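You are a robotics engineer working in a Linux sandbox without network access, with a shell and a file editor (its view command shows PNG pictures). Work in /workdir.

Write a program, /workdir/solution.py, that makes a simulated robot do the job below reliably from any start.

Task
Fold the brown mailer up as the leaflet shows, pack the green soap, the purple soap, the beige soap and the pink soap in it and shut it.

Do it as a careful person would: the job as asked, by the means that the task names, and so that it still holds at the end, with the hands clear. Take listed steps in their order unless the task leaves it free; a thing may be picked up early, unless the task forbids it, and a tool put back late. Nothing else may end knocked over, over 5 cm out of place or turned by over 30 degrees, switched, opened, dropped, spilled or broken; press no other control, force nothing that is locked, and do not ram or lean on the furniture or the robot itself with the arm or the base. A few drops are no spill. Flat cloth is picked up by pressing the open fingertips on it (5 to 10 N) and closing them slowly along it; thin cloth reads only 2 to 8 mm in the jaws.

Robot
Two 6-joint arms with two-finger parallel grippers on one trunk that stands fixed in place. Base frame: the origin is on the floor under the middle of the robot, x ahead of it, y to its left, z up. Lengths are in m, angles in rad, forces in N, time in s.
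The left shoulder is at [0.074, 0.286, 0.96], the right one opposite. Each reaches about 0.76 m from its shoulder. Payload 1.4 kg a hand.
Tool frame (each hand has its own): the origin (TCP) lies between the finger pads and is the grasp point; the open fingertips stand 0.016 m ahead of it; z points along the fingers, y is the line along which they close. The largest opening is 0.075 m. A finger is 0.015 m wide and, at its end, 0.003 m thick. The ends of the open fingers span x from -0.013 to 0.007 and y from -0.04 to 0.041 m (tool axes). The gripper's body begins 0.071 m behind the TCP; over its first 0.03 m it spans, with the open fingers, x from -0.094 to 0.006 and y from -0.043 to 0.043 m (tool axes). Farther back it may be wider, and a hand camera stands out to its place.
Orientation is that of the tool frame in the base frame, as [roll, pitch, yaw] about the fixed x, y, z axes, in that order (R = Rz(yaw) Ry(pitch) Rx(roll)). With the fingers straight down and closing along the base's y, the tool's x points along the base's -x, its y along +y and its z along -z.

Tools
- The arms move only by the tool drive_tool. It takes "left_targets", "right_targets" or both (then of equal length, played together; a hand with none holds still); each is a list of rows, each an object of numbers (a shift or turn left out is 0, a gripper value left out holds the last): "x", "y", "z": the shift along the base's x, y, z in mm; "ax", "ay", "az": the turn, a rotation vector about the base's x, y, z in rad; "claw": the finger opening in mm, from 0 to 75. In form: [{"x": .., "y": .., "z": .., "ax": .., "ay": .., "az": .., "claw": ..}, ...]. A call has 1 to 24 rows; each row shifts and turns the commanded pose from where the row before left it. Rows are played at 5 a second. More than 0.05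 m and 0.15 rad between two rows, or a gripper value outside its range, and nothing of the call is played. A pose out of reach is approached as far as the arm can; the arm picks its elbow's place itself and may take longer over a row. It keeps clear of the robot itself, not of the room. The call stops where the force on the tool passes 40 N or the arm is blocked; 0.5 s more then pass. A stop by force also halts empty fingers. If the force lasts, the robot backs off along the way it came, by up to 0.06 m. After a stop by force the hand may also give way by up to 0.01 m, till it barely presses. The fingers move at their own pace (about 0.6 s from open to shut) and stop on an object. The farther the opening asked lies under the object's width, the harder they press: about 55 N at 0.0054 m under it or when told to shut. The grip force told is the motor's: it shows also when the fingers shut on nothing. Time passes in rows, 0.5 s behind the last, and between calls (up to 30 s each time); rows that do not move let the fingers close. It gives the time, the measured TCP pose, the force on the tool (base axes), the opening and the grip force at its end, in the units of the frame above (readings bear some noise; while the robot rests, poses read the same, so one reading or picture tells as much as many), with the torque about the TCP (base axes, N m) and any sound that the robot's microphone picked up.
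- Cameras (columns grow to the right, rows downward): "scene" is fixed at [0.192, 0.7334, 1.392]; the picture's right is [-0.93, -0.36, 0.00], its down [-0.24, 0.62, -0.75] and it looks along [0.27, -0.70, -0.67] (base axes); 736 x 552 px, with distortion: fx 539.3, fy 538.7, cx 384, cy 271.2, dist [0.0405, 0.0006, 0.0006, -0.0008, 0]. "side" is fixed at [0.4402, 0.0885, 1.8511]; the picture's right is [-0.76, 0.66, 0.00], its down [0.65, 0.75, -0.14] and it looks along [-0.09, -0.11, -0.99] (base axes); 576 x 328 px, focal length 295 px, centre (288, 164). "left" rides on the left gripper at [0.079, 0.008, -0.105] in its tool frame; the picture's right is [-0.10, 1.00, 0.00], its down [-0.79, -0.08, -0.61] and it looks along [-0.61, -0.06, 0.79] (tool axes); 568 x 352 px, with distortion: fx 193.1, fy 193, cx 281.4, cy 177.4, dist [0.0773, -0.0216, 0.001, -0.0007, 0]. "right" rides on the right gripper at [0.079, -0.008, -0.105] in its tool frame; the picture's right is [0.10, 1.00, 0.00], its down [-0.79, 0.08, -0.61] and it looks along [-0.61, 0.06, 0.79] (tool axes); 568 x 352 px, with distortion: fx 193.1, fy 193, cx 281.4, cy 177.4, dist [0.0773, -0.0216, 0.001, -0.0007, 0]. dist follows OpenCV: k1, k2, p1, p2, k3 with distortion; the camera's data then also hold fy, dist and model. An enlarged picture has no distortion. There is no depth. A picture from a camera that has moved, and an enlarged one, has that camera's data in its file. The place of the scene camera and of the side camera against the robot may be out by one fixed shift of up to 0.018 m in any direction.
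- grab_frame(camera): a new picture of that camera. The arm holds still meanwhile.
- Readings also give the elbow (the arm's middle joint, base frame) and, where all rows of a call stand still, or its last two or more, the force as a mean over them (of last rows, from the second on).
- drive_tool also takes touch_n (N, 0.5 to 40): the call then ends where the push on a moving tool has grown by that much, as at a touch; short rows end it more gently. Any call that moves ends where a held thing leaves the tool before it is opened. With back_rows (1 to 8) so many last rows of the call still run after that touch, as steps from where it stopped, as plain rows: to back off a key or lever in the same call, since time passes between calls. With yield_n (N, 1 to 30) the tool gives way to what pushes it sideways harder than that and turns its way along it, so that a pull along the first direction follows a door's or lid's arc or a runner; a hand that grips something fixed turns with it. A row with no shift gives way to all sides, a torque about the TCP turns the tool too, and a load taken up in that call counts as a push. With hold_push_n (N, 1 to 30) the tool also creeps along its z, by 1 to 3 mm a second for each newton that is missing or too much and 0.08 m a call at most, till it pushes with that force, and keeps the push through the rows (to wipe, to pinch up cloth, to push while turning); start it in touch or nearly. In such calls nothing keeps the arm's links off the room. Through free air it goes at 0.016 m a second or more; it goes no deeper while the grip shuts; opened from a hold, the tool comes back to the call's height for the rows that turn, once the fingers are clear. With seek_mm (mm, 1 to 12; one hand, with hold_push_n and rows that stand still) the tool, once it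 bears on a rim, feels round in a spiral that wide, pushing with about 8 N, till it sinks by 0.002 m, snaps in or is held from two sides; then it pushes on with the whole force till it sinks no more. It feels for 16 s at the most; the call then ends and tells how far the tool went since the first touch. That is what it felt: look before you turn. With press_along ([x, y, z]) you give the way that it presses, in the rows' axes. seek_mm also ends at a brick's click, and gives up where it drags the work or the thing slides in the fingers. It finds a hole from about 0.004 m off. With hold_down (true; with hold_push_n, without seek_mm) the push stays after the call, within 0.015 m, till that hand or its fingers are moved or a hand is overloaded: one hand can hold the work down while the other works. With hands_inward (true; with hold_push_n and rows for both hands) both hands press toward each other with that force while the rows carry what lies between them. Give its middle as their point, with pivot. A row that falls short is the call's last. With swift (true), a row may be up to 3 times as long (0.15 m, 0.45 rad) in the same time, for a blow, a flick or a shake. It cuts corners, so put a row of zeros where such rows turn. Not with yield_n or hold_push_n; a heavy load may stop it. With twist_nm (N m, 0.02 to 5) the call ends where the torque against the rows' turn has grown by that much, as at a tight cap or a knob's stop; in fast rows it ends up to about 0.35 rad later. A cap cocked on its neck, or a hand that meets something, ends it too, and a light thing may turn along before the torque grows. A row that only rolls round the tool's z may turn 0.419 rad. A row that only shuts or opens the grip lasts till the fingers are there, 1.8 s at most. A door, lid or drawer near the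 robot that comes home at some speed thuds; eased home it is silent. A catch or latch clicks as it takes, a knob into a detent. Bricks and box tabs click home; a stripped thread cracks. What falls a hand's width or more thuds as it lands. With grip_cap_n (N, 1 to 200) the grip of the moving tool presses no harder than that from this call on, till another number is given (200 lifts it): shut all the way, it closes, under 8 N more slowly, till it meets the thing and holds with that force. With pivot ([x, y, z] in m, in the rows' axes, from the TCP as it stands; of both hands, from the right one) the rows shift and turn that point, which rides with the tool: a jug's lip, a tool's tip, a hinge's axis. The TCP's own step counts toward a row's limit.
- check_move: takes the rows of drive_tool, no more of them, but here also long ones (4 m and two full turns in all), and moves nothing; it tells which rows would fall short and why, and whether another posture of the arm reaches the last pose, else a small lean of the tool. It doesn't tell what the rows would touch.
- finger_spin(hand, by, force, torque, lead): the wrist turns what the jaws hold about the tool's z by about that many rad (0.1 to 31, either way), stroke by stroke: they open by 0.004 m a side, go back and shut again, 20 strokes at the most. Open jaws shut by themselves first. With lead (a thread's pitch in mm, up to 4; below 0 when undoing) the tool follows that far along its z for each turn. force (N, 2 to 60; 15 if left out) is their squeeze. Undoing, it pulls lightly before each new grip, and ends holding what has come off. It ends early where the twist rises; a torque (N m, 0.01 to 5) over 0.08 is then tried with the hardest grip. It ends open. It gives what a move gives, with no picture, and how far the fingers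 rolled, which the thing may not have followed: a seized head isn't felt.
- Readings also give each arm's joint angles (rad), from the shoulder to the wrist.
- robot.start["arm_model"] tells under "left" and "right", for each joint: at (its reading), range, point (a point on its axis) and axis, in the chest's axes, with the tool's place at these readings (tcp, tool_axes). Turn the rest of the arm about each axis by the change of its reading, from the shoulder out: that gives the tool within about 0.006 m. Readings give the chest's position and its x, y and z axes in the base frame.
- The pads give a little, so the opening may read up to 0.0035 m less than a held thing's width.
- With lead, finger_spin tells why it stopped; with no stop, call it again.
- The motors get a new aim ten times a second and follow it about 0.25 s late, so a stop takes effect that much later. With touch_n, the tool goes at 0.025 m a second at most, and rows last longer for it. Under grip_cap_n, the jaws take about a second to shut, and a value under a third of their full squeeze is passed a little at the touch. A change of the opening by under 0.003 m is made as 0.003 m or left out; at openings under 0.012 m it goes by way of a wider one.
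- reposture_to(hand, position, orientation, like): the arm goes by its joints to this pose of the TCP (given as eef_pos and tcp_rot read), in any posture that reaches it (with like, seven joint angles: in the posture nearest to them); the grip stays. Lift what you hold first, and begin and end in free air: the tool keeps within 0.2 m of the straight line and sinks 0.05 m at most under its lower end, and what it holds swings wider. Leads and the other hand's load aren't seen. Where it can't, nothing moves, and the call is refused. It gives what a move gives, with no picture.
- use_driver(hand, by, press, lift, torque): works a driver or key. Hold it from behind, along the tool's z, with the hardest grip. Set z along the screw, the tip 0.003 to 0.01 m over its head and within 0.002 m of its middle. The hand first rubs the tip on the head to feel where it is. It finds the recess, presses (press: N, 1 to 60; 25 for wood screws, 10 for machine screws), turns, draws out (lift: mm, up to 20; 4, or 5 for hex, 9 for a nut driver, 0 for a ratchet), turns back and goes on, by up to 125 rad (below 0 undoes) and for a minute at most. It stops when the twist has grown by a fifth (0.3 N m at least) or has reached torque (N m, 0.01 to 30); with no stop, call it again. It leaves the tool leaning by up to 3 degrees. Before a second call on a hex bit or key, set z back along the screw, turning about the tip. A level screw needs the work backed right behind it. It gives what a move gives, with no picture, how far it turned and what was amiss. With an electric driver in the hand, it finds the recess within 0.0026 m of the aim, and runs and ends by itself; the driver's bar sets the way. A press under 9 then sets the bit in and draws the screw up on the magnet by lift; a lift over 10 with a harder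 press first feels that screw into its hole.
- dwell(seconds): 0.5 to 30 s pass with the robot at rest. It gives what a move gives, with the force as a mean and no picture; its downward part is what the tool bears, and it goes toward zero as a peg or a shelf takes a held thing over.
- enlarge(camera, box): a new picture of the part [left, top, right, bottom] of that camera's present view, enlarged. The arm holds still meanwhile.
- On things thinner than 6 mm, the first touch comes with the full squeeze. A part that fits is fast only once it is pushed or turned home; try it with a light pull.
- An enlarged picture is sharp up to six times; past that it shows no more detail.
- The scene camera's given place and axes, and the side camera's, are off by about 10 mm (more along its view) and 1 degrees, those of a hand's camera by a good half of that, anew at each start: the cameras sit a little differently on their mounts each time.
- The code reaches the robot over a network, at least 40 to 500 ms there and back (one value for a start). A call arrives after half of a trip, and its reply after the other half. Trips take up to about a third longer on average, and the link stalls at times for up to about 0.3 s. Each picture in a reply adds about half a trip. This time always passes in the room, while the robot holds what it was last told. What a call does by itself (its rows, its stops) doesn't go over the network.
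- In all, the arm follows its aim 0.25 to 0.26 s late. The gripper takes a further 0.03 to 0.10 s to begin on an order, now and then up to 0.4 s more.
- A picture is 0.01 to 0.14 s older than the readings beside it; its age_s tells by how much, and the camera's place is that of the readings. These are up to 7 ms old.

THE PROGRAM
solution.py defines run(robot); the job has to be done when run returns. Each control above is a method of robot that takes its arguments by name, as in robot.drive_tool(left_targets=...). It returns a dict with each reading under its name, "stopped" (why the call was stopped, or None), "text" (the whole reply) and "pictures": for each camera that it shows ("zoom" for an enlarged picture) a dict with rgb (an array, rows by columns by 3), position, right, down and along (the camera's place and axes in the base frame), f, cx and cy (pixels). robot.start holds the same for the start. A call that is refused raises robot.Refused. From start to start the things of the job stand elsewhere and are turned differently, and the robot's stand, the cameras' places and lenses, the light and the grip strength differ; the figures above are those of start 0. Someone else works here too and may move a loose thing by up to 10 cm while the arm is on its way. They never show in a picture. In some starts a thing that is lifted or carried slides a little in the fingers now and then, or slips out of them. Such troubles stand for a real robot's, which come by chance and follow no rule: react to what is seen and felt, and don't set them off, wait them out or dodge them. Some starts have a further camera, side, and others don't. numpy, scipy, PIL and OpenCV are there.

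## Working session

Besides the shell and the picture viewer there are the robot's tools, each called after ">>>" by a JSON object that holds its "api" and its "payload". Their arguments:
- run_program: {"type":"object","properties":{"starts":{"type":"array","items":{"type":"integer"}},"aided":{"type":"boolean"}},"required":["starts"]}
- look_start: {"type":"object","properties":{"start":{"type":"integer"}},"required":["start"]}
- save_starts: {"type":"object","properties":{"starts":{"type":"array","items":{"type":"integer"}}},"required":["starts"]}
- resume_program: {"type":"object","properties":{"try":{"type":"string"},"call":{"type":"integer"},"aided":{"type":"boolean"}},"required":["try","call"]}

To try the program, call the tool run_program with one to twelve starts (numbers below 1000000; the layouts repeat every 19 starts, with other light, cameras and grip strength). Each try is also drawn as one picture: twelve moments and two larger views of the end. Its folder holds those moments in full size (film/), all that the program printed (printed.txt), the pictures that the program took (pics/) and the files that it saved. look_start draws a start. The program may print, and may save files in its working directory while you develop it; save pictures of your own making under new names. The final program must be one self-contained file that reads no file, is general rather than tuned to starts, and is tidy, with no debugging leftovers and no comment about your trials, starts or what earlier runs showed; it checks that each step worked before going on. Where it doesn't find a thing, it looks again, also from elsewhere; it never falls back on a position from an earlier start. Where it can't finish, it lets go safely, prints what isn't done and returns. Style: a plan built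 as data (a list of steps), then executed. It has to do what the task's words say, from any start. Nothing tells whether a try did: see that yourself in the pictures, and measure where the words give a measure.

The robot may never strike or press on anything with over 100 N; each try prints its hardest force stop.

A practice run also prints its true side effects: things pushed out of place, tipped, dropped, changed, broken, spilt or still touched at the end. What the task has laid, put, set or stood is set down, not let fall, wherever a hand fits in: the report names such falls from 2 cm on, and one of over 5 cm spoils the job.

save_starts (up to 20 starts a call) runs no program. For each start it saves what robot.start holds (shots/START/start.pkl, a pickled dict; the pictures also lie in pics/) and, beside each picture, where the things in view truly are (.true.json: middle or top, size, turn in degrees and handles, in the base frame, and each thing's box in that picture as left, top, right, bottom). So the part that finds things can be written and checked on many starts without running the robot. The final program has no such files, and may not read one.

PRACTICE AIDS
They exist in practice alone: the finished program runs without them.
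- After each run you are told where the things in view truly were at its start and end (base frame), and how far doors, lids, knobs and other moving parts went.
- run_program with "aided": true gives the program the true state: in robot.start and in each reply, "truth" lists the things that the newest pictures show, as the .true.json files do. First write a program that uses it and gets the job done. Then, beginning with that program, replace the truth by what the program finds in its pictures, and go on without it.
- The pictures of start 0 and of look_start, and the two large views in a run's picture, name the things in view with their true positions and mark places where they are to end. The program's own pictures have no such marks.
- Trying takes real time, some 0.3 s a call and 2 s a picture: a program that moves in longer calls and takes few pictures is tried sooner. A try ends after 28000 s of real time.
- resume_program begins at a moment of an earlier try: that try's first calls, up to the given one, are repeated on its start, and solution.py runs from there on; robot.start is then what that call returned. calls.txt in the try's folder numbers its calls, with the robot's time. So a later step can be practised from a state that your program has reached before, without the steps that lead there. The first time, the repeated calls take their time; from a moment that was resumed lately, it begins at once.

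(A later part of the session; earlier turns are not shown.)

```bash
cd /workdir && cat dev/blank.py dev/arm.py
```

```text
# ---------------------------------------------------------------- the mailer

HALF_CARD = 1 * MM
SIDES = {"right": 1, "left": -1}
ENDS = {"back": 1, "front": -1}
SLOT = [(79.1, 17.8), (83.3, 17.8), (83.3, 41.5), (79.1, 41.5)]


def mirrored(half):
    """A panel's outline from its half at x > 0."""
    return half + [(-x, y) for x, y in half[::-1]]


def cut_panels():
    """The flat blank in mm, x to its right, y to its lid: name -> (parent, crease point, outward way, outline)."""
    arc = np.linspace(0, np.pi / 2, 6)
    notch = [(11 * np.cos(a), -108.3 + 11 * np.sin(a)) for a in arc[:-1]]
    corner = [(49.8 + 23 * np.cos(a), 241.6 + 23 * np.sin(a)) for a in arc]
    panels = {
        "base": (None, None, None, mirrored([(87.1, -56.2), (87.1, 56.2)])),
        "front wall": ("base", (0, -56.2), (0, -1), mirrored([(84, -56.2), (84, -108.3)] + notch)),
        "back wall": ("base", (0, 56.2), (0, 1), mirrored([(84, 56.2), (84, 108.3)])),
        "lid": ("back wall", (0, 108.3), (0, 1), mirrored([(76.8, 108.3), (76.8, 217.6)])),
        "tuck flap": ("lid", (0, 217.6), (0, 1), mirrored([(72.8, 217.6)] + corner)),
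    }
    ear = [(84, 58.8), (132, 58.8), (136, 62.8), (136, 90.8), (112, 104.8), (84, 106.3)]
    wing = [(76.8, 110.8), (84, 112.3), (91, 115.7), (98, 122.1), (105.8, 131.5), (113.7, 144.4), (120.7, 157.3),
            (120.7, 196.8), (76.8, 212.1)]
    inner = [(145.5, 53.6), (195.3, 50.5), (195.3, 40.5), (197.7, 38.5), (197.7, 21), (195.3, 19)]
    for side, s in SIDES.items():
        def add(name, parent, half, both=False, end=1):
            points = half + [(x, -y) for x, y in half[::-1]] if both else half
            panels[f"{side} {name}"] = (parent, (s * half[0][0], 0), (s, 0), [(s * x, end * y) for x, y in points])
        for end, e in ENDS.items():
            add(f"{end} ear", f"{end} wall", ear, end=e)
        add("outer wall", "base", [(87.1, 57), (139.5, 57)], True)
        add("wall top", f"{side} outer wall", [(139.5, 54), (145.5, 53.6)], True)
        add("inner wall", f"{side} wall top", inner, True)
        add("wing", "lid", wing)
    return panels


class Blank:
    """The blank's shape: its panels and creases, with points on the panels' rims and faces."""

    def __init__(self):
        panels = cut_panels()
        self.names = list(panels)
        self.index = {name: i for i, name in enumerate(self.names)}
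        self.parent = [self.index.get(p[0]) for p in panels.values()]
        self.crease = np.array([[*(p[1] or (0, 0)), 0] for p in panels.values()]) * MM
        self.outward = np.array([[*(p[2] or (1, 0)), 0] for p in panels.values()], float)
        self.axis = np.cross(self.outward, EZ)
        self.carries = np.eye(len(panels), dtype=bool)
        for i, parent in list(enumerate(self.parent))[1:]:
            self.carries[:, i] |= self.carries[:, parent]
        self.outline = [np.array([[x, y, 0] for x, y in p[3]]) * MM for p in panels.values()]
        slots = [np.array([[s * x, e * y, 0] for x, y in SLOT]) * MM for s in (1, -1) for e in (1, -1)]
        self.map = np.full((1200, 1200), -1, np.int16)
        rim = []
        for i, outline in list(enumerate(self.outline)) + [(-1, slot) for slot in slots]:
            cv2.fillPoly(self.map, [np.round((outline[:, :2] * 2000 + 600) * 16).astype(np.int32)], i, shift=4)
            after = np.roll(outline, -1, 0)
            turn = np.sign(np.cross(outline, after)[:, 2].sum() * (i + 0.5))
            for a, b in zip(outline, after):
                count = int(norm(b - a) / (4 * MM) + 0.3)
                rim += [(a + (k + 0.5) / count * (b - a), np.cross(unit(b - a), EZ) * turn, max(i, 0)) for k in range(count)]
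        self.points, self.normals, self.owner = map(np.array, zip(*rim))
        self.beyond = self.panel_at(self.points + self.normals * 0.9 * MM)
        self.hinged = np.array([np.sum((self.owner == i) & (self.beyond == p)) * 4 * MM + 1e-9 for i, p in enumerate(self.parent)])
        grid = np.stack(np.meshgrid(np.arange(-200, 201, 8), np.arange(-108, 270, 8), [0]), -1).reshape(-1, 3) * MM
        self.face = grid[self.panel_at(grid) >= 0]
        self.skin = np.vstack([self.points, self.face])
        self.skin_owner = np.r_[self.owner, self.panel_at(self.face)]

    def panel_at(self, flat):
        cell = np.clip(np.round(flat[..., :2] * 2000 + 600), 0, 1199).astype(int)
        return self.map[cell[..., 1], cell[..., 0]]

    def frames(self, pose, angles):
        """For each panel, the motion from the flat drawing to its place."""
        out = [pose]
        for i in range(1, len(self.names)):
            out.append(out[self.parent[i]] @ about(self.crease[i], self.axis[i], angles[i]))
        return np.array(out)

    def hinges(self, frames):
        """A point on each crease, and each crease's direction."""
        return turned(frames[:, :3, :3], self.crease) + frames[:, :3, 3], turned(frames[:, :3, :3], self.axis)

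    def cloud(self, frames):
        T = frames[self.skin_owner]
        return turned(T[:, :3, :3], self.skin) + T[:, :3, 3]

    def hits(self, frames, eye, points):
        """For each panel and each ray from eye through a point: how far it goes to meet the panel (1: the point)."""
        R, p = frames[:, :3, :3], frames[:, :3, 3]
        start = np.einsum("ki,kij->kj", eye - p, R)[:, None]
        ways = (points - eye) @ R
        far = -start[..., 2] / np.where(np.abs(ways[..., 2]) < 1e-9, 1e-9, ways[..., 2])
        met = self.panel_at(start + far[..., None] * ways) == np.arange(len(frames))[:, None]
        return np.where(met & (far > 0), far, np.inf)


BLANK = Blank()


# ---------------------------------------------------------------- soft joints

STIFFNESS = np.array([80, 80, 80, 10, 10, 10.0])
FRICTION_LAG = np.array([7, 19, 18, 21, 15, 14]) * 1e-3
FLEX = np.array([0.2, 0.6, 0.6, 4.6, 2.7, 0.8]) * 1e-3
PLAY = np.array([3.1, 1.6, 1.1, 0.8, 1.5, 0.7]) * 1e-3
STAND, ZEROS, LEFTOVER, ERRORS = slice(0, 5), slice(5, 11), slice(11, 17), 17
ERROR_MEAN = np.r_[0, 0, 0, 0, -20, 0, 3, 5, -5, -4, -4, np.zeros(6)] * 1e-3
ERROR_SPREAD = np.r_[8, 4, 4, 5, 8, 8, 12, 10, 50, 20, 40, 0.8, 0.8, 0.8, 5, 5, 5] * 1e-3
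BRACING = np.array([0.6, 0.6, 0])
TOOL_SHIFT = frame(p=(-0.5 * MM, 0, -1.4 * MM))
MOUNTS = {"left": frame(rot([-0.495, -0.548, 1.601]), (0.079, 0.008, -0.1045)),
          "right": frame(rot([-0.533, -0.485, 1.415]), (0.079, -0.008, -0.1045))}


class Arm:
    """One arm: what it reads, what it was told, and where its hand truly is by the errors found so far."""

    def __init__(self, hand, reply):
        self.hand, self.errors, self.mount = hand, ERROR_MEAN.copy(), MOUNTS[hand]
        self.read(reply)
        self.told_mount = inv(self.reading) @ View(reply["pictures"][hand]).pose
        self.order, self.way, self.force = self.q, np.zeros(6), np.zeros(3)
        self.lag = {1: FRICTION_LAG.copy(), -1: FRICTION_LAG.copy()}
        self.claw, self.aim, self.holds = self.opening, self.pose(), None

    def read(self, reply):
        self.opening = reply[self.hand + "_gripper_width"]
        self.reads(frame(Rot.from_euler("xyz", reply[self.hand + "_tcp_rot"]).as_matrix(), reply[self.hand + "_eef_pos"]))

    def reads(self, pose):
        self.reading, self.q = pose, joints(self.hand, pose)

    def stand(self, errors):
        return shifted(about(SHOULDER[self.hand], [*errors[3:5], 0], 1), errors[:3])

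    def placed(self, q, errors=None):
        """True hand poses for joint readings, without the give under load."""
        errors = self.errors if errors is None else errors
        return self.stand(errors) @ chain(self.hand, q + errors[ZEROS])[0] @ nudge(TOOL_SHIFT, errors[LEFTOVER])

    def solve(self, poses):
        nominal = inv(self.stand(self.errors)) @ poses @ inv(nudge(TOOL_SHIFT, self.errors[LEFTOVER]))
        return joints(self.hand, nominal) - self.errors[ZEROS]

    def give(self, q, order):
        load = weight(self.hand, q) - (order - q) * STIFFNESS
        return FLEX * load + PLAY * np.tanh(load / (STIFFNESS * 0.003))

    def pose(self, errors=None):
        return self.placed(self.q + self.give(self.q, self.order), errors)

    def lags(self, way):
        return np.where(way > 0, self.lag[1], self.lag[-1]) * way

    def spring(self, q, force):
        return torques(self.hand, q, force) / STIFFNESS

    def strained(self, poses, forces):
        """Where the hand is told to go, for it to push with these forces at these poses."""
        q = self.solve(poses)
        return self.placed(q + self.spring(q, forces))

    def orders(self, poses, forces):
        """Joint orders that lead through the poses with these pushes, ahead of the joints' friction."""
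        held, out = self.q, []
        for goal, force in zip(self.solve(np.array(poses)), forces):
            spring = self.spring(goal, force)
            goal = goal - self.give(goal, goal + spring + self.lags(self.way))
            self.way = np.where(np.abs(goal - held) > 0.002, np.sign(goal - held), self.way)
            held = np.where((goal - held) * self.way > 0, goal, held)
            out.append(goal + spring + self.lags(self.way))
        return out

    def correction(self):
        """An order that takes the hand the rest of the way to its aim."""
        goal = self.solve(self.aim) - self.give(self.q, self.order)
        short, spring = goal - self.q, self.spring(self.q, self.force)
        spent = self.order - self.q - spring
        moving = np.abs(short) > 0.0012 * np.array([1, 1, 1, 1.5, 2, 4])
        self.way = np.where(moving, np.sign(short), self.way)
        lag = np.where(spent * self.way > 0.7 * FRICTION_LAG, spent, self.lags(self.way))
        return np.where(moving, goal + lag, self.q + 0.7 * spent) + spring

    def learn_lags(self, before):
        """Take the friction of the joints that have just moved through free air from how far they trail."""
        trail = np.clip((self.order - self.q) * self.way, 0.3 * FRICTION_LAG, 2.5 * FRICTION_LAG)
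        for way, lag in self.lag.items():
            lag += np.where((self.way == way) & ((self.q - before) * way > 0.03), 0.5 * (trail - lag), 0)

    def miss(self):
        return apply(self.pose(), TIP) - apply(self.aim, TIP)

    def effort(self):
        """The push at the fingertips that the motors' effort stands for, friction included."""
        lever = self.spring(self.q, np.eye(3)).T
        return np.linalg.lstsq(lever / FRICTION_LAG[:, None], (self.order - self.q) / FRICTION_LAG, rcond=None)[0]


class Driver:
    """Moves the arms through the robot's tools."""

    def __init__(self, robot):
        self.robot = robot
        self.arms = {hand: Arm(hand, robot.start) for hand in HANDS}

    def other(self, arm):
        return self.arms[OTHER[arm.hand]]

    def shoot(self, arm):
        view = View(self.call("grab_frame", camera=arm.hand)["pictures"][arm.hand])
        arm.reads(view.pose @ inv(arm.told_mount))
        return view

    def call(self, tool, **arguments):
        reply = getattr(self.robot, tool)(**arguments)
        for arm in self.arms.values():
            if arm.hand + "_eef_pos" in reply:
                arm.read(reply)
        return reply

    def restart(self, arm):
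        """Make the arm's order known again, where it stands."""
        here = arm.reading
        self.call("reposture_to", hand=arm.hand, position=here[:3, 3].tolist(),
                  orientation=Rot.from_matrix(here[:3, :3]).as_euler("xyz").tolist())
        arm.order, arm.force, arm.holds = joints(arm.hand, here), np.zeros(3), None
        arm.aim = arm.pose()

    def play(self, orders, **options):
        """Play equally long lists of joint orders, one for each arm."""
        poses = {arm: chain(arm.hand, np.array([arm.order] + qs))[0] for arm, qs in orders.items()}
        rows = {arm: [] for arm in orders}
        for i in range(1, len(next(iter(poses.values())))):
            steps = {arm: np.r_[(T[i, :3, 3] - T[i - 1, :3, 3]) / MM, rotvec(T[i, :3, :3] @ T[i - 1, :3, :3].T)]
                     for arm, T in poses.items()}
            parts = 1 + int(max(max(norm(s[:3]) / 49, norm(s[3:]) / 0.148) for s in steps.values()))
            for arm, step in steps.items():
                row = dict(zip(("x", "y", "z", "ax", "ay", "az"), (step / parts).tolist()), claw=float(arm.claw / MM))
                rows[arm] += [row] * parts
        for arm, qs in orders.items():
            arm.order = qs[-1]
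        for i in range(0, len(rows[arm]), 24):
            reply = self.call("drive_tool", **{arm.hand + "_targets": r[i:i + 24] for arm, r in rows.items()}, **options)
            if reply["stopped"] or "out of reach" in reply["text"]:
                for arm in self.arms.values():
                    self.restart(arm)
                raise Trouble(reply["stopped"] or "the arm fell short")

    def move(self, arm, poses, force=(0, 0, 0), pace=0.012, settle=0, within=MM, **options):
        """Lead the hand through the poses, pace m a row; force is its push at the end, or at each pose."""
        poses = [arm.aim] + list(np.reshape(poses, (-1, 4, 4)))
        forces = np.vstack([arm.force, np.broadcast_to(force, (len(poses) - 1, 3))])
        rows = [max(norm(b[:3, 3] - a[:3, 3]) / pace, norm(rotvec(b[:3, :3] @ a[:3, :3].T)) / min(8 * pace, 0.13),
                    norm(g - f) / 8, 1e-3) for a, b, f, g in zip(poses, poses[1:], forces, forces[1:])]
        clock = np.r_[0, np.cumsum(rows)]
        at = np.interp(np.linspace(0, clock[-1], int(clock[-1]) + 2)[1:], clock, np.arange(len(poses)))
        legs = np.minimum(at.astype(int), len(poses) - 2)
        forces = [forces[i] + (t - i) * (forces[i + 1] - forces[i]) for i, t in zip(legs, at)]
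        orders = {arm: arm.orders([blend(poses[i], poses[i + 1], t - i) for i, t in zip(legs, at)], forces)}
        other = self.other(arm)
        if other.holds and np.any([arm.force, *forces]):
            orders[other] = [other.order + other.spring(other.q, -BRACING * (force - arm.force)) for force in forces]
        arm.aim, arm.force = poses[-1], forces[-1]
        self.play({arm: qs + qs[-1:] for arm, qs in orders.items()}, **options)
        self.settle(arm, settle, within)

    def settle(self, arm, times, within=MM):
        for _ in range(times):
            if norm(arm.miss()) > within:
                self.play({arm: [arm.correction()] * 2})

    def set_claw(self, arm, opening, **options):
        arm.claw = opening
        self.play({arm: [arm.order] * 3}, **options)
```

```bash
cd /workdir && cat dev/bench.py dev/skills.py
```

```text
# ---------------------------------------------------------------- choosing hands and postures

TURNS = np.array([rot(EZ * way) @ rot(EY * tilt) @ rot(EZ * roll) @ axes(-EZ, -EX)
                  for tilt in np.arange(0, 73, 12) * DEG
                  for way in np.arange(0, 360 if tilt else 1, 22.5) * DEG
                  for roll in np.arange(0, 360, 22.5) * DEG])
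PARKED = {hand: frame(axes(-EZ, -EX), (0.3, 0.45 * side, 1.0)) for hand, side in zip(HANDS, (1, -1))}
TIP_MIDDLE = np.array([0.5, 0, 16]) * MM
HOLDING_PUSH = 20
NOTHING = np.array([[0, 0, -9.0]])


def finger_corners(depth):
    """Corners of the shut fingers, at their end and depth behind it, from the middle of their end."""
    return np.array([[x, side * (1.65 * MM + 0.176 * d), -d] for d in (0, depth)
                     for x in (5.5 * MM, -5.5 * MM - 0.92 * d) for side in (1, -1)])


def touching(turns, point, way, depth=0):
    """Tool poses whose shut fingers end at the point and reach just as far along the way as it lies."""
    ahead = (np.swapaxes(turns @ finger_corners(depth).T, -1, -2) * way[..., None, :]).sum(-1).max(-1)
    return frame(turns, point - turns @ TIP_MIDDLE - way * ahead[..., None])


def without(cloud, point, radius=0.02):
    return cloud[norm(cloud - point) > radius]


def bracing(stroke):
    return -BRACING * max(stroke.forces, key=norm)


class Stroke(NamedTuple):
    """A motion of one hand that can be made with the hand turned in many ways."""

    course: Callable    # turns -> the key poses, from the one that it waits in, and how well each turn suits
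    scenes: list        # for each key pose, the points of the mailer that are to be kept clear of
    forces: list        # for each key pose, the push
    opening: float = 0
    turns: np.ndarray = TURNS


class Choice(NamedTuple):
    score: float
    arm: Arm
    stroke: Stroke
    turn: np.ndarray

    def poses(self):
        return np.array(self.stroke.course(self.turn)[0])

    def cloud(self):
        poses = self.poses()
        return arm_cloud(self.arm, np.vstack([poses, self.arm.strained(poses, self.stroke.forces)]), self.stroke.opening)


class Bench(Driver):
    """Both arms at the table, with what is known of the things on it."""

    def __init__(self, robot):
        super().__init__(robot)
        self.tracker = Tracker(self.arms)
        self.things = NOTHING

    def look(self, arm, guesses=({},)):
        return self.tracker.update(arm, self.shoot(arm), guesses)

    def mailer_cloud(self, folds=None):
        return BLANK.cloud(self.tracker.frames(folds))

    def body(self, arm, braced=np.zeros(3)):
        return arm_cloud(arm, np.array([arm.pose(), arm.placed(arm.order + arm.spring(arm.q, braced))]), arm.opening)

    def best(self, arm, strokes, other=NOTHING):
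        """The best way for this arm to make one of the strokes, clear of all things and the other arm's cloud."""
        found = None
        for stroke in strokes:
            turns = self.tracker.box()[:3, :3] @ stroke.turns
            poses, merit = stroke.course(turns)
            poses, forces = np.array(poses), np.array(stroke.forces)[:, None]
            qs = arm.solve(poses)
            free = np.minimum(leeway(qs).min(0), leeway(qs + arm.spring(qs, forces)).min(0))
            score = merit + 2.5 * np.minimum(free, 0.3) - 0.1 * norm(qs[0] - arm.q)
            ranked = [i for i in np.argsort(-score) if free[i] > 0.05 and merit[i] > -5]
            checks = [(at, np.vstack([scene, self.things, other]), TABLE) for at, scene in zip(poses, stroke.scenes)]
            checks += [(arm.strained(at, force), other, 0) for at, force in zip(poses, forces) if norm(force) > 2]
            for k in range(0, len(ranked), 64):
                some = np.array(ranked[k:k + 64])
                if found and score[some[0]] + 1.5 < found.score:
                    break
                room = np.full(len(some), 2.5)
                for at, cloud, floor in checks:
                    if len(some):
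                        room = np.minimum(room, clearance(arm, at[some], stroke.opening, cloud, floor=floor))
                        some, room = some[room >= 1], room[room >= 1]
                for i, total in zip(some, score[some] + room - 1):
                    if not found or total > found.score:
                        found = Choice(total, arm, stroke, turns[i])
        return found

    def pressing(self, spot, work):
        """The stroke that holds the mailer down at this spot of its base, for a stroke of the other hand."""
        def course(turns):
            pose = touching(turns, apply(self.tracker.box(), [*spot, HALF_CARD]), -EZ)
            upright = -turns[..., 2, 2]
            return [shifted(pose, 0.012 * EZ - 0.012 * turns[..., 2]), pose, pose], np.where(upright > 0.6, upright, -9)
        scene = without(thinned(np.vstack(work.scenes), 6 * MM), apply(self.tracker.box(), [*spot, 0]))
        return Stroke(course, [scene] * 3, [0 * EZ, -HOLDING_PUSH * EZ, bracing(work) - HOLDING_PUSH * EZ])

    def way_to(self, arm, goal, opening):
        return route(arm, goal, max(opening, arm.claw), np.vstack([self.mailer_cloud(), self.things]), self.body(self.other(arm)))

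    def travel(self, arm, goal, opening):
        """Take the hand to the goal through free air; the other hand makes way if it has to."""
        try:
            way = self.way_to(arm, goal, opening)
        except Trouble:
            if self.other(arm).holds:
                raise
            self.park(self.other(arm))
            way = self.way_to(arm, goal, opening)
        arm.claw, before = opening, arm.q
        self.move(arm, way, pace=0.03)
        arm.learn_lags(before)

    def park(self, arm):
        self.move(arm, self.way_to(arm, PARKED[arm.hand], arm.claw), pace=0.035)

    def arrive(self, choice):
        """Bring the hand to where its stroke begins, by what its camera sees there."""
        arm, other = choice.arm, self.other(choice.arm)
        taken = np.vstack([choice.cloud(), *choice.stroke.scenes])
        if not other.holds and clearance(other, other.pose()[None], other.claw, taken, False)[0] < 0.03:
            self.park(other)
        self.travel(arm, choice.poses()[0], choice.stroke.opening)
        self.look(arm)
        self.move(arm, choice.poses()[0], settle=1, within=2 * MM)

    def let_go(self):
        for arm in self.arms.values():
            if arm.holds:
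                arm.holds = None
                self.move(arm, arm.aim)
                self.move(arm, shifted(arm.aim, 0.012 * EZ - 0.012 * arm.aim[:3, 2]))

    def prepare(self, strokes, spots=()):
        """Choose a hand for one of the strokes and bring it there, while the other holds the base at one of the spots."""
        for arm in self.arms.values():
            if arm.holds in spots:
                work = self.best(self.other(arm), strokes, self.body(arm, bracing(strokes[0])))
                if work and clearance(arm, arm.aim[None], 0, without(np.vstack(work.stroke.scenes), apply(arm.aim, TIP)))[0] >= 1:
                    self.arrive(work)
                    return work
        pairs = []
        for arm in self.arms.values():
            for stroke in strokes:
                work, holds = self.best(arm, [stroke]), [self.pressing(spot, stroke) for spot in spots]
                hold = work and self.best(self.other(arm), holds, work.cloud())
                if work and spots and not hold:
                    hold = self.best(self.other(arm), holds, apply(work.poses(), shape(0).skin[shape(0).skin[:, 2] > -0.04]).reshape(-1, 3))
                    work = hold and self.best(arm, [stroke], hold.cloud())
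                if work:
                    pairs.append((work.score + (0.5 * hold.score if hold else 0), work, hold, hold and spots[[h is hold.stroke for h in holds].index(True)]))
        if not pairs:
            raise Trouble("no hand gets there")
        _, work, hold, spot = max(pairs, key=lambda pair: pair[0])
        self.let_go()
        if hold:
            self.arrive(hold)
            self.move(hold.arm, hold.poses()[1], pace=0.008)
            self.move(hold.arm, hold.poses()[1], -HOLDING_PUSH * EZ)
            hold.arm.holds = spot
        self.arrive(work)
        return work


# ---------------------------------------------------------------- folding

SPRING_BACK = 20 * DEG
CREASE_STRENGTH = 0.95      # N m for each m of crease
OVERLAP = 9 * MM


class Bend:
    """A push on a panel's rim, at a spot (mm, in the flat drawing), that turns the named crease one way from rest.
    wedge is the push along the panel that lets friction carry it where the fingers can't get behind it."""

    def __init__(self, name, spot, rest, way, wedge, frames):
        self.name, self.spot, self.rest, self.way, self.wedge = name, np.array([*spot, 0]) * MM, rest, way, wedge
        nearest = np.argmin(norm(BLANK.points - self.spot) + (BLANK.beyond >= 0))
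        self.panel, self.out = BLANK.owner[nearest], BLANK.normals[nearest]
        self.low = wedge > 0 and self.rim(frames)[0][2] < TABLE + 6 * MM

    def rim(self, frames):
        """The spot's place, the way out of the panel there, and the panel's normal."""
        T = frames[self.panel]
        return apply(T, self.spot), T[:3, :3] @ self.out, T[:3, 2]


class Folder(Bench):
    """The ways in which the hands work the card."""

    def calibrate(self):
        """Find where each hand's camera sits."""
        for arm, side in zip(self.arms.values(), (1, -1)):
            self.restart(arm)
            self.move(arm, frame(axes(-EZ, -EX), (0.4, 0.24 * side, 0.93)), pace=0.03)
            shots = []
            for opening in (0.075, 0.05, 0.025):
                self.set_claw(arm, opening)
                shots.append((self.shoot(arm), arm.opening))
            arm.mount, share = find_mount(MOUNTS[arm.hand], shots)
            if share < 0.6:
                raise Trouble(f"the {arm.hand} camera doesn't show its fingers")

    def flexed(self, bend, angle):
        """All folds, and the push across the panel, when the bend has brought its crease to this angle."""
        folds, i = bend.rest.copy(), BLANK.index[bend.name]
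        folds[i] = angle
        frames = self.tracker.frames(folds)
        point, _, normal = bend.rim(frames)
        hinges, ways = BLANK.hinges(frames)
        levers = np.cross(ways, point - hinges) @ normal * BLANK.carries[:, bend.panel]
        push = np.clip((angle - bend.rest[i]) / SPRING_BACK, -1, 1) * CREASE_STRENGTH * BLANK.hinged[i] / levers[i]
        give = SPRING_BACK * np.clip(push * levers / CREASE_STRENGTH / BLANK.hinged, -1, 1)
        give[[0, i]] = 0
        return folds + give, push

    def pushing(self, bend, turns, angle):
        """Tool poses in which the shut fingers reach past the panel's rim and touch it from behind, with their push,
        and how squarely they bear on the panel."""
        folds, push = self.flexed(bend, angle)
        edge, out, normal = bend.rim(self.tracker.frames(folds))
        normal = normal * bend.way
        along, ahead = np.cross(out, normal), turns[..., 2]
        flat = unit(ahead - (ahead @ along)[..., None] * along)
        on_face = (flat @ normal > 0)[..., None]
        side = np.where(on_face, normal, np.cross(flat, along))
        low = bend.rim(self.tracker.frames(bend.rest))[0][2] - TABLE - HALF_CARD
        depth = min(OVERLAP, max(low, 0) + OVERLAP * max(0, 2 * np.cos(np.arcsin(np.clip(normal[2], 0, 1))) - 1.4) / 0.6)
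        poses = touching(turns, edge - normal * HALF_CARD + depth * np.where(on_face, -out, flat), side, depth)
        square = side @ normal
        wedge = bend.wedge * np.clip((0.85 - square) / 0.6, 0, 1)
        return poses, abs(push) * normal - wedge[..., None] * out, square

    def bending(self, bend, angles):
        """The stroke that takes the bend through these angles."""
        def course(turns):
            poses, _, square = zip(*(self.pushing(bend, turns, angle) for angle in angles))
            _, out, normal = bend.rim(self.tracker.frames(bend.rest))
            merit = 2 * np.mean(square, 0) - 9 * (np.min(square, 0) < (-0.25 if bend.wedge else 0.6))
            if bend.low:
                return [shifted(poses[0], 0.007 * out + 0.014 * EZ), *poses], merit + self.catching(turns, out, poses[0])
            back = np.where(square[0][..., None] > 0.6, -bend.way * normal, out)
            return [shifted(poses[0], 0.012 * back - 0.008 * turns[..., 2]), *poses], merit
        states = [self.flexed(bend, angle) for angle in [angles[0], *angles]]
        rims = [bend.rim(self.tracker.frames(folds)) for folds, _ in states]
        forces = [push * normal - bend.wedge * max(normal[2], 0) ** 2 * out * (k > 0) for k, ((_, push), (_, out, normal)) in enumerate(zip(states, rims))]
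        return Stroke(course, [without(self.mailer_cloud(folds), rim[0]) for (folds, _), rim in zip(states, rims)], forces)

    @staticmethod
    def catching(turns, out, poses):
        """How well fingers that stand on the table catch a flat card's edge: they must not overhang it."""
        points = np.swapaxes(turns @ np.vstack([finger_corners(d * MM) for d in (1, 2, 3, 4, 6)]).T, -1, -2)
        height, ahead = points[..., 2] - points[..., 2].min(-1, keepdims=True), -points @ out
        overhang = np.where(height < 4.1 * MM, ahead, -1).max(-1) - np.where(height < 0.75 * MM, ahead, -1).max(-1)
        return np.where(overhang < 1.0 * MM, -2 * overhang / MM - 3 * (1 + turns[..., 2, 2]), -9)

    def bend(self, name, spots, angle, holds=(), wedge=0):
        """Push the named crease to the angle, at one of the spots, and let it go."""
        i, rest = BLANK.index[name], self.tracker.folds.copy()
        bends = [Bend(name, spot, rest, np.sign(angle - rest[i]), wedge, self.tracker.frames()) for spot in spots]
        strokes = [self.bending(bend, np.linspace(rest[i], angle, 2 + int(abs(angle - rest[i]) / (30 * DEG)))) for bend in bends]
        work = self.prepare(strokes, holds)
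        arm, bend = work.arm, bends[[stroke is work.stroke for stroke in strokes].index(True)]
        bend.rest = rest = self.tracker.folds.copy()

        def follow(start, end, loaded=True, **options):
            poses, forces, _ = zip(*(self.pushing(bend, work.turn, a) for a in np.linspace(start, end, 2 + int(abs(end - start) / (8 * DEG)))[1:]))
            self.move(arm, poses, np.array(forces) * loaded, **options)

        def measure(expected, unloaded):
            spread = {BLANK.names[k]: (10 if k == i else 5) * DEG for k in np.nonzero(BLANK.carries[:, bend.panel])[0][1:]}
            self.tracker.doubt(1.5 * MM, 0.7 * DEG, spread)
            self.look(arm, [dict(zip(BLANK.names, folds)) for folds in (expected, unloaded)])
            return self.tracker.folds[i]

        first, force, _ = self.pushing(bend, work.turn, rest[i])
        if bend.low:
            out = bend.rim(self.tracker.frames())[1]
            first = shifted(first, EZ * max(0, TABLE - apply(first, finger_corners(0) + TIP_MIDDLE)[:, 2].min()))
            self.move(arm, shifted(first, 4 * MM * out), pace=0.005, settle=1)
            self.move(arm, [first] * 2, [force / 2 - EZ, force], pace=0.004)
        else:
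            self.move(arm, first, force, pace=0.006)
        stages = [rest[i] + 14 * DEG, rest[i] + 35 * DEG] if bend.low else []
        told = now = rest[i]
        for goal in [a for a in stages + [angle - bend.way * 10 * DEG] if (a - rest[i]) * bend.way > 8 * DEG and (angle - a) * bend.way > 0] + [angle] * 3:
            if abs(now - angle) < 1.5 * DEG or (now - angle) * bend.way > 0:
                break
            follow(told, told + goal - now, pace=0.008)
            told += goal - now
            dropped = rest.copy()
            dropped[i] = rest[i] + bend.way * max(0, (now - rest[i]) * bend.way - SPRING_BACK)
            now = measure(self.flexed(bend, goal)[0], dropped)
            if (told - now) * bend.way > 22 * DEG:
                break
        rest = rest.copy()
        rest[i] += bend.way * max(0, (now - rest[i]) * bend.way - SPRING_BACK)
        if (told - now) * bend.way <= 22 * DEG:
            follow(told, rest[i], loaded=False, pace=0.012)
        _, out, normal = bend.rim(self.tracker.frames(rest))
        self.move(arm, shifted(arm.aim, 0.012 * unit(0.7 * out - bend.way * normal * (normal[2] < 0.8)) - 0.008 * work.turn[:, 2]))
        return measure(rest, self.tracker.folds.copy())
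```

```bash
cd /workdir && cat dev/track.py dev/body.py
```

```text
# ---------------------------------------------------------------- finding the cameras, the hands and the mailer

def edge_search(image, uv, normals, reach, blur, hidden=None, signed=True):
    """Along each normal, within reach pixels: where the image falls most steeply, and by how much."""
    most = np.ceil(np.max(reach)) + 1
    steps = np.arange(-most, most + 0.1, 0.5 if most < 10 else 1)
    grid = uv[:, None] + steps[:, None] * normals[:, None]
    fall = -np.gradient(sample(cv2.GaussianBlur(image, (0, 0), blur), grid), steps, axis=1) * (blur + 0.6)
    fall = np.where(np.reshape(signed, (-1, 1)), fall, np.abs(fall))
    away = steps / np.reshape(reach, (-1, 1))
    fall *= np.where(np.abs(away) <= 1, 1 - 0.4 * away ** 2, 0)
    if hidden is not None:
        fall *= sample(hidden, grid) < 0.1
    return peak(fall, steps)


def picture_normals(view, camera, points, tangents, outward):
    """The points' pixels, and there the unit normals of their edges, on the outward side."""
    uv = view.project(points, camera)
    along = view.project(points + tangents * MM, camera) - uv
    normals = unit(along[:, ::-1] * [1, -1])
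    return uv, normals * np.sign((normals * (view.project(points + outward * MM, camera) - uv)).sum(1))[:, None]


def find_mount(nominal, shots):
    """The hand camera's pose in its tool frame, from the fingers' outlines in pictures at several openings."""
    z = np.r_[np.linspace(-36, 10, 24), 15]
    is_tip = np.tile(z > 14, 2)
    side, z = np.repeat([1, -1], len(z)), np.tile(z, 2)
    thickness = np.interp(z, PAD_Z, PAD_THICKNESS) * np.where(is_tip, 0.5, 1)
    mount, spread = nominal, np.array([0.005, 0.005, 0.01, 0.008, 0.008, 0.008])
    for reach in (22, 14, 8, 5, 4, 3, 3):
        seen = []
        for view, opening in shots:
            points = np.column_stack([6 + 0 * z, side * (opening / MM / 2 + thickness), z]) * MM
            slope = (np.interp(z + 1, PAD_Z, PAD_THICKNESS) - thickness) * side
            uv, normals = picture_normals(view, mount, points, np.column_stack([0 * z, slope, 1 + 0 * z]), side[:, None] * EY)
            normals[is_tip] = unit(uv[is_tip] - view.project(points[is_tip] - [0, 0, 2 * MM], mount))
            darkness = -np.minimum(view.rgb.max(2), 2 * np.median(view.rgb[-25:, 200:360].max(2)) + 60)
            offset, strength = edge_search(darkness, uv, normals, np.where(is_tip, 2 * reach, reach), 0.7)
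            good = (strength > 6) & (~is_tip | (reach < 10))
            seen.append((view, points[good], (uv + offset[:, None] * normals)[good], normals[good] * (1 + is_tip[good, None])))

        def misfit(d):
            off = [((view.project(p, nudge(nominal, d)) - uv) * n).sum(1) / (0.12 * reach) for view, p, uv, n in seen]
            return np.concatenate(off + [d / spread])
        begin = np.r_[(inv(nominal) @ mount)[:3, 3], rotvec((inv(nominal) @ mount)[:3, :3])]
        fit = least_squares(misfit, begin, loss="soft_l1" if reach > 6 else "cauchy", x_scale=0.003)
        mount = nudge(nominal, fit.x)
    return mount, np.sum(np.abs(fit.fun[:-6]) < 2.5) / len(z) / len(shots)


class Fit(NamedTuple):
    state: np.ndarray
    cov: np.ndarray
    seen: np.ndarray
    fitted: np.ndarray

    def share(self):
        return self.fitted.sum() / max(self.seen.sum(), 20)

    def worth(self):
        return self.fitted.sum() - 0.5 * self.seen.sum()


class Tracker:
    """A Kalman filter over the errors of both arms, the mailer's place and its folds, fed with the card's edges."""

    PLACE, FOLDS = slice(2 * ERRORS, 2 * ERRORS + 3), slice(2 * ERRORS + 3, None)

    def __init__(self, arms):
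        self.arms = arms
        self.state = np.r_[ERROR_MEAN, ERROR_MEAN, np.zeros(3 + len(BLANK.names))]
        self.cov = np.diag(np.r_[ERROR_SPREAD, ERROR_SPREAD, 0.02, 0.02, 0.06, np.zeros(len(BLANK.names))] ** 2)
        self.slots = {hand: np.arange(ERRORS) + i * ERRORS for i, hand in enumerate(HANDS)}
        self.last = {hand: arm.q for hand, arm in arms.items()}
        self.adopt(self.state)

    def adopt(self, state):
        self.state, self.place, self.folds = state, state[self.PLACE], state[self.FOLDS]
        for hand, arm in self.arms.items():
            arm.errors = state[self.slots[hand][0]:self.slots[hand][-1] + 1]

    def box(self):
        return on_table(*self.place)

    def frames(self, folds=None):
        return BLANK.frames(self.box(), self.folds if folds is None else folds)

    def spreads(self, shift, turn, folds=()):
        spread = np.zeros(len(self.state))
        spread[self.PLACE] = shift, shift, turn
        for name in folds:
            spread[self.FOLDS][BLANK.index[name]] = folds[name]
        return np.diag(spread ** 2)

    def doubt(self, shift=0, turn=0, folds=()):
        """Allow for the mailer having slid and turned, and for folds (name -> spread) having changed."""
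        self.cov = self.cov + self.spreads(shift, turn, folds)

    def spread(self, name):
        return np.sqrt(np.diag(self.cov)[self.FOLDS][BLANK.index[name]])

    def age(self, arm):
        """What was left over of an arm's error fades as its posture changes."""
        kept = np.exp(-0.05 - norm(arm.q - self.last[arm.hand]) / 0.6)
        slots, self.last[arm.hand] = self.slots[arm.hand][LEFTOVER], arm.q
        self.state[slots] *= kept
        self.cov[slots] *= kept
        self.cov[:, slots] *= kept
        self.cov[slots, slots] += (1 - kept ** 2) * ERROR_SPREAD[LEFTOVER] ** 2

    def hidden(self, arm, view):
        """A mask of where the robot's hands, or the picture's border, may hide things."""
        mask, pose = np.zeros(view.rgb.shape[:2], np.float32), arm.pose()
        own, other = shape(round(arm.opening / MM)).skin, self.arms[OTHER[arm.hand]]
        points = np.vstack([apply(pose, own[own[:, 2] > -0.095]), arm_cloud(other, other.pose()[None], other.opening)])
        local = apply(inv(pose @ arm.mount), points)
        for uv, depth in zip(view.pixels(local), local[:, 2]):
            if depth > 0.02:
                cv2.circle(mask, (round(uv[0]), round(uv[1])), round(2 + 0.008 * view.focal[0] / depth), 1, -1)
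        mask[:3], mask[-3:], mask[:, :3], mask[:, -3:] = 1, 1, 1, 1
        return mask

    def edges(self, arm, view, hidden):
        """The card's edges that the camera should see: their pixels and normals, whether the room lies behind
        them, their panels, and how each moves along its normal with the state."""
        camera, frames = arm.pose() @ arm.mount, self.frames()
        eye, R, owner = camera[:3, 3], frames[BLANK.owner, :3, :3], BLANK.owner
        points, outward = turned(R, BLANK.points) + frames[owner, :3, 3], turned(R, BLANK.normals)
        facing = (unit(eye - points) * R[:, :, 2]).sum(1)
        cut = BLANK.beyond < 0
        sideways = unit(np.cross(np.cross(outward, R[:, :, 2]), eye - points))
        sideways *= np.sign((sideways * outward).sum(1))[:, None]
        pixel = (norm(points - eye) / view.focal[0])[:, None]
        inside = points - sideways * pixel * 1.5
        points = points + HALF_CARD * np.where(cut[:, None], R[:, :, 2] * np.sign(facing)[:, None], sideways)
        uv, normals = picture_normals(view, camera, points, np.cross(outward, R[:, :, 2]), sideways)
        keep = view.holds(uv) & (sample(hidden, uv) < 0.1) & (np.abs(facing) > 0.08)
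        near, beside = BLANK.hits(frames, eye, inside), BLANK.hits(frames, eye, points + sideways * (MM + 2.5 * pixel))
        keep &= (near.argmin(0) == owner) & np.isfinite(near.min(0))
        free, behind = np.isinf(beside.min(0)), beside.argmin(0)
        apart = (beside.min(0) - 1) * norm(points - eye)
        level = np.abs((frames[behind, :3, 2] * R[:, :, 2]).sum(1)) > 0.9
        keep &= free | (cut & (apart > np.where(level, 0.02, 0.006)))
        points, uv, normals, owner = points[keep], uv[keep], normals[keep], owner[keep]
        slope = np.column_stack([((view.project(points + 1e-5 * e, camera) - uv) * normals).sum(1) / 1e-5 for e in np.eye(3)])
        lines = np.hstack([slope, np.cross(points, slope)])
        H = np.zeros((len(points), len(self.state)))
        for slot, change in zip(self.slots[arm.hand], np.eye(ERRORS) * 1e-5):
            motion = arm.pose(arm.errors + change) @ arm.mount @ inv(camera)
            H[:, slot] = -lines @ np.r_[motion[:3, 3], rotvec(motion[:3, :3])] / 1e-5
        H[:, self.PLACE] = np.column_stack([slope[:, :2], lines @ np.r_[np.cross(frames[0, :3, 3], EZ), EZ]])
        hinges, ways = BLANK.hinges(frames)
        H[:, self.FOLDS] = lines @ np.hstack([np.cross(hinges, ways), ways]).T * BLANK.carries.T[owner]
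        return uv, normals, free[keep], owner, H

    def fit(self, arm, view, hidden, prior, prior_cov):
        """The state that suits the picture, from this prior on, with the edges seen and those that fit, by panel."""
        self.adopt(prior)
        brown = view.rgb[..., 0] - view.rgb[..., 2]
        for most in (36, 24, 16, 10, 6, 4, 3, 3):
            uv, normals, free, owner, H = self.edges(arm, view, hidden)
            if len(uv) < 12:
                return Fit(prior, prior_cov, np.zeros(len(self.folds)), np.zeros(len(self.folds)))
            reach = np.minimum(most, 3 + 3 * np.sqrt(((H @ prior_cov) * H).sum(1)))
            offset, strength = edge_search(brown, uv, normals, reach, 0.7 + most / 20, hidden, free)
            found, noise = strength > 3, 0.2 + reach / 8
            wanted, change = offset + H @ (self.state - prior), self.state - prior
            for slack in (3, 2, 1, 1):
                weights = found / (1 + ((wanted - H @ change) / noise / slack) ** 2) ** 2 / (3 * noise) ** 2
                cov = np.linalg.solve(np.eye(len(prior)) + prior_cov @ (H.T * weights) @ H, prior_cov)
                change = cov @ (H.T * weights) @ wanted
            self.adopt(prior + change)
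        fits = found & (np.abs(wanted - H @ change) < 1.2)
        return Fit(self.state, (cov + cov.T) / 2, *(np.bincount(owner, w, len(self.folds)) for w in (None, fits)))

    def update(self, arm, view, guesses=({},)):
        """Take in a picture of that arm's camera, starting from each guess at the folds; gives the best fit."""
        self.age(arm)
        state, hidden, fits = self.state, self.hidden(arm, view), []
        for slid in (0, 1):
            for guess in guesses:
                prior, cov = state.copy(), self.cov + slid * self.spreads(8 * MM, 3 * DEG)
                for name, angle in guess.items():
                    prior[self.FOLDS][BLANK.index[name]] = angle
                fits.append(self.fit(arm, view, hidden, prior, cov))
            best = max(fits, key=Fit.worth)
            if best.share() > 0.8:
                break
        self.adopt(best.state if best.share() > 0.5 else state)
        self.cov = best.cov if best.share() > 0.5 else self.cov
        return best


# ---------------------------------------------------------------- the room that an arm takes up

GRID_START, GRID_END, CELL = np.array([-140, 0, -250]), np.array([160, 120, 62]), 2
PAD_Z, PAD_THICKNESS = np.array([-48, -12, 19]), np.array([22.5, 7.45, 1.97])
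BALL = np.array([[x, y, z] for x in (-1, 0, 1) for y in (-1, 0, 1) for z in (-1, 0, 1) if x or y or z], float)
LINK_RADIUS = 0.048


class Shape:
    """The hand at one opening (mm), as a grid of distances and as points on its skin."""

    def __init__(self, opening):
        x, y, z = np.ogrid[tuple(slice(a, b, CELL) for a, b in zip(GRID_START, GRID_END))]
        half, deep = opening / 2, (x >= -94) & (x <= 6)
        solid = ((x <= 6) & (x >= -5 - 0.92 * (16 - z)) & (z <= 16) & (z >= -56) & (y >= half - 1)
                 & (y <= half + np.interp(z, PAD_Z, PAD_THICKNESS)))
        solid |= deep & (z >= -80) & (z <= -48) & (y <= half + 33)
        solid |= deep & (z >= -94) & (z <= -70) & (y <= 44)
        solid |= (np.hypot(x + 44, y) <= 30) & (z <= -90) & (z >= -200)
        solid |= (x >= -94) & (x <= 80) & (np.hypot(y, z + 116) <= 18)
        solid |= np.hypot(np.hypot(x - 87, y - 6), z + 120) <= 26
        gap = np.minimum(ndimage.distance_transform_edt(~solid) * CELL, 40) * MM
        wanted = np.clip(np.hypot(np.hypot(x, y - half), z - 16), 20, 80) * 0.1 * MM
        self.gap, self.share = gap.astype(np.float32), (gap / wanted).astype(np.float32)
        self.share[gap >= 40 * MM] = 5
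        cells = np.argwhere(solid & ~ndimage.binary_erosion(solid))
        skin = (cells * CELL + GRID_START) * MM
        skin = np.vstack([skin, skin * [1, -1, 1]])
        self.skin = thinned(skin, 10 * MM)
        self.hull = thinned(skin[ConvexHull(skin).vertices], 4 * MM)
        self.hull_wanted = wanted[tuple(self.cells(self.hull).T)]
        self.behind_tips = self.hull[:, 2] < 0

    @staticmethod
    def cells(points):
        p = points * np.float32(1 / MM / CELL)
        p[..., 1] = np.abs(p[..., 1])
        return np.clip(p + np.float32(0.5 - GRID_START / CELL), 0, (GRID_END - GRID_START) // CELL - 1).astype(np.int16)


@functools.lru_cache(8)
def shape(opening):
    return Shape(opening)


def thinned(points, cell):
    return points[np.unique(np.round(points / cell), axis=0, return_index=True)[1]]


def link_balls(hand, q):
    """The middles of balls that cover the arm from its elbow to its wrist."""
    _, p, ways = chain(hand, q)
    elbow, wrist, last = p[..., 2, :], p[..., 3, :], p[..., 4, :]
    along = [elbow + t * (wrist - elbow) for t in np.linspace(0, 1, 6)]
    motor = [wrist + t * (last - wrist) + ahead * ways[..., 4, :] for t, ahead in ((0.3, 0.04), (0.8, 0.06), (1, 0))]
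    return np.stack(along + motor, -2)


def trunk_gap(p):
    bar = np.hypot(np.maximum(p[..., 0] - 0.15, 0), np.maximum(p[..., 2] - 0.855, 0))
    column = np.hypot(p[..., 0] - 0.06, np.abs(p[..., 1]) - 0.3) - 0.065
    return np.minimum(np.minimum(bar, column), p[..., 0] - 0.06)


def clearance(arm, poses, opening, cloud, working=True, floor=TABLE):
    """How clear the arm is of the cloud, the table and the trunk at each pose: in m or, for a working hand,
    as a multiple of a margin that dwindles toward the fingertips."""
    hand = shape(round(opening / MM))
    grid, wanted, margin = (hand.share, hand.hull_wanted, 8 * MM) if working else (hand.gap, 1, 1)
    hull = apply(poses, hand.hull)
    height = np.where(hand.behind_tips | (not working), hull[..., 2] - floor, 1)
    least = (np.minimum(height, trunk_gap(hull)) / wanted).min(1)
    balls = link_balls(arm.hand, arm.solve(poses))
    links = np.hstack([cKDTree(cloud).query(balls, distance_upper_bound=0.1)[0], trunk_gap(balls[:, -3:]) + 0.01])
    least = np.minimum(least, (links.min(1) - LINK_RADIUS) / margin)
    for i in range(0, len(poses), 64):
        some = poses[i:i + 64]
        middle = some[:, :3, 3].mean(0)
        near = cloud[norm(cloud - middle) < 0.27 + norm(some[:, :3, 3] - middle).max()]
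        cells = hand.cells(apply(inv(some).astype(np.float32), near))
        least[i:i + 64] = np.minimum(least[i:i + 64], grid[cells[..., 0], cells[..., 1], cells[..., 2]].min(1, initial=5))
    return least


def arm_cloud(arm, poses, opening):
    """Points on the arm's skin at these poses."""
    balls = link_balls(arm.hand, arm.solve(poses))[..., None, :] + LINK_RADIUS * unit(BALL)
    points = np.vstack([apply(poses, shape(round(opening / MM)).skin).reshape(-1, 3), balls.reshape(-1, 3)])
    return thinned(points, 10 * MM)


def route(arm, goal, opening, things, other):
    """Poses that take the hand to the goal through free air, found on a lazily checked road map."""
    def between(a, b):
        return np.linspace(a, b, 2 + int(norm((a - b) * reach) / 0.012))

    def gaps(qs):
        at = arm.placed(qs)
        return np.minimum(clearance(arm, at, opening, things, False), 0.7 * clearance(arm, at, opening, other, False, 0))

    reach = np.array([0.45, 0.45, 0.4, 0.26, 0.19, 0.11])
    ends = np.array([arm.solve(arm.aim), arm.solve(goal)])
    at_ends = gaps(ends)
    random = np.random.default_rng(0)
    mixed = np.clip(random.uniform(-0.5, 1.5, (400, 1)) + random.normal(0, 0.15, (400, 6)), 0, 1)
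    poses = arm.placed(ends[0] + mixed * (ends[1] - ends[0]))
    nodes = arm.solve(shifted(poses, (random.normal(0, 0.06, (400, 3)) + 0.1 * EZ) * random.uniform(0.2, 1.4, (400, 1))))
    nodes = nodes[leeway(nodes) > 0.05]
    nodes = np.vstack([ends, nodes[gaps(nodes) > 0.022][:120]])
    cost = norm((nodes[:, None] - nodes) * reach) + 0.03
    checked = set()
    for _ in range(400):
        far, came = dijkstra(cost, indices=1, return_predecessors=True)
        if far[0] > 50:
            break
        way = [0]
        while way[-1] != 1:
            way.append(came[way[-1]])
        for a, b in (leg for leg in zip(way, way[1:]) if leg not in checked):
            qs = between(nodes[a], nodes[b])
            allowed = (0.8 * at_ends - MM + 0.08 * norm((qs[:, None] - ends) * reach)).min(1)
            if np.any(gaps(qs) < np.minimum(allowed, 0.022)):
                cost[a, b] = cost[b, a] = 100
                break
            checked.add((a, b))
        else:
            return list(arm.placed(np.vstack([between(nodes[a], nodes[b])[1:] for a, b in zip(way, way[1:])])))
    raise Trouble(f"no free way for the {arm.hand} hand")
```

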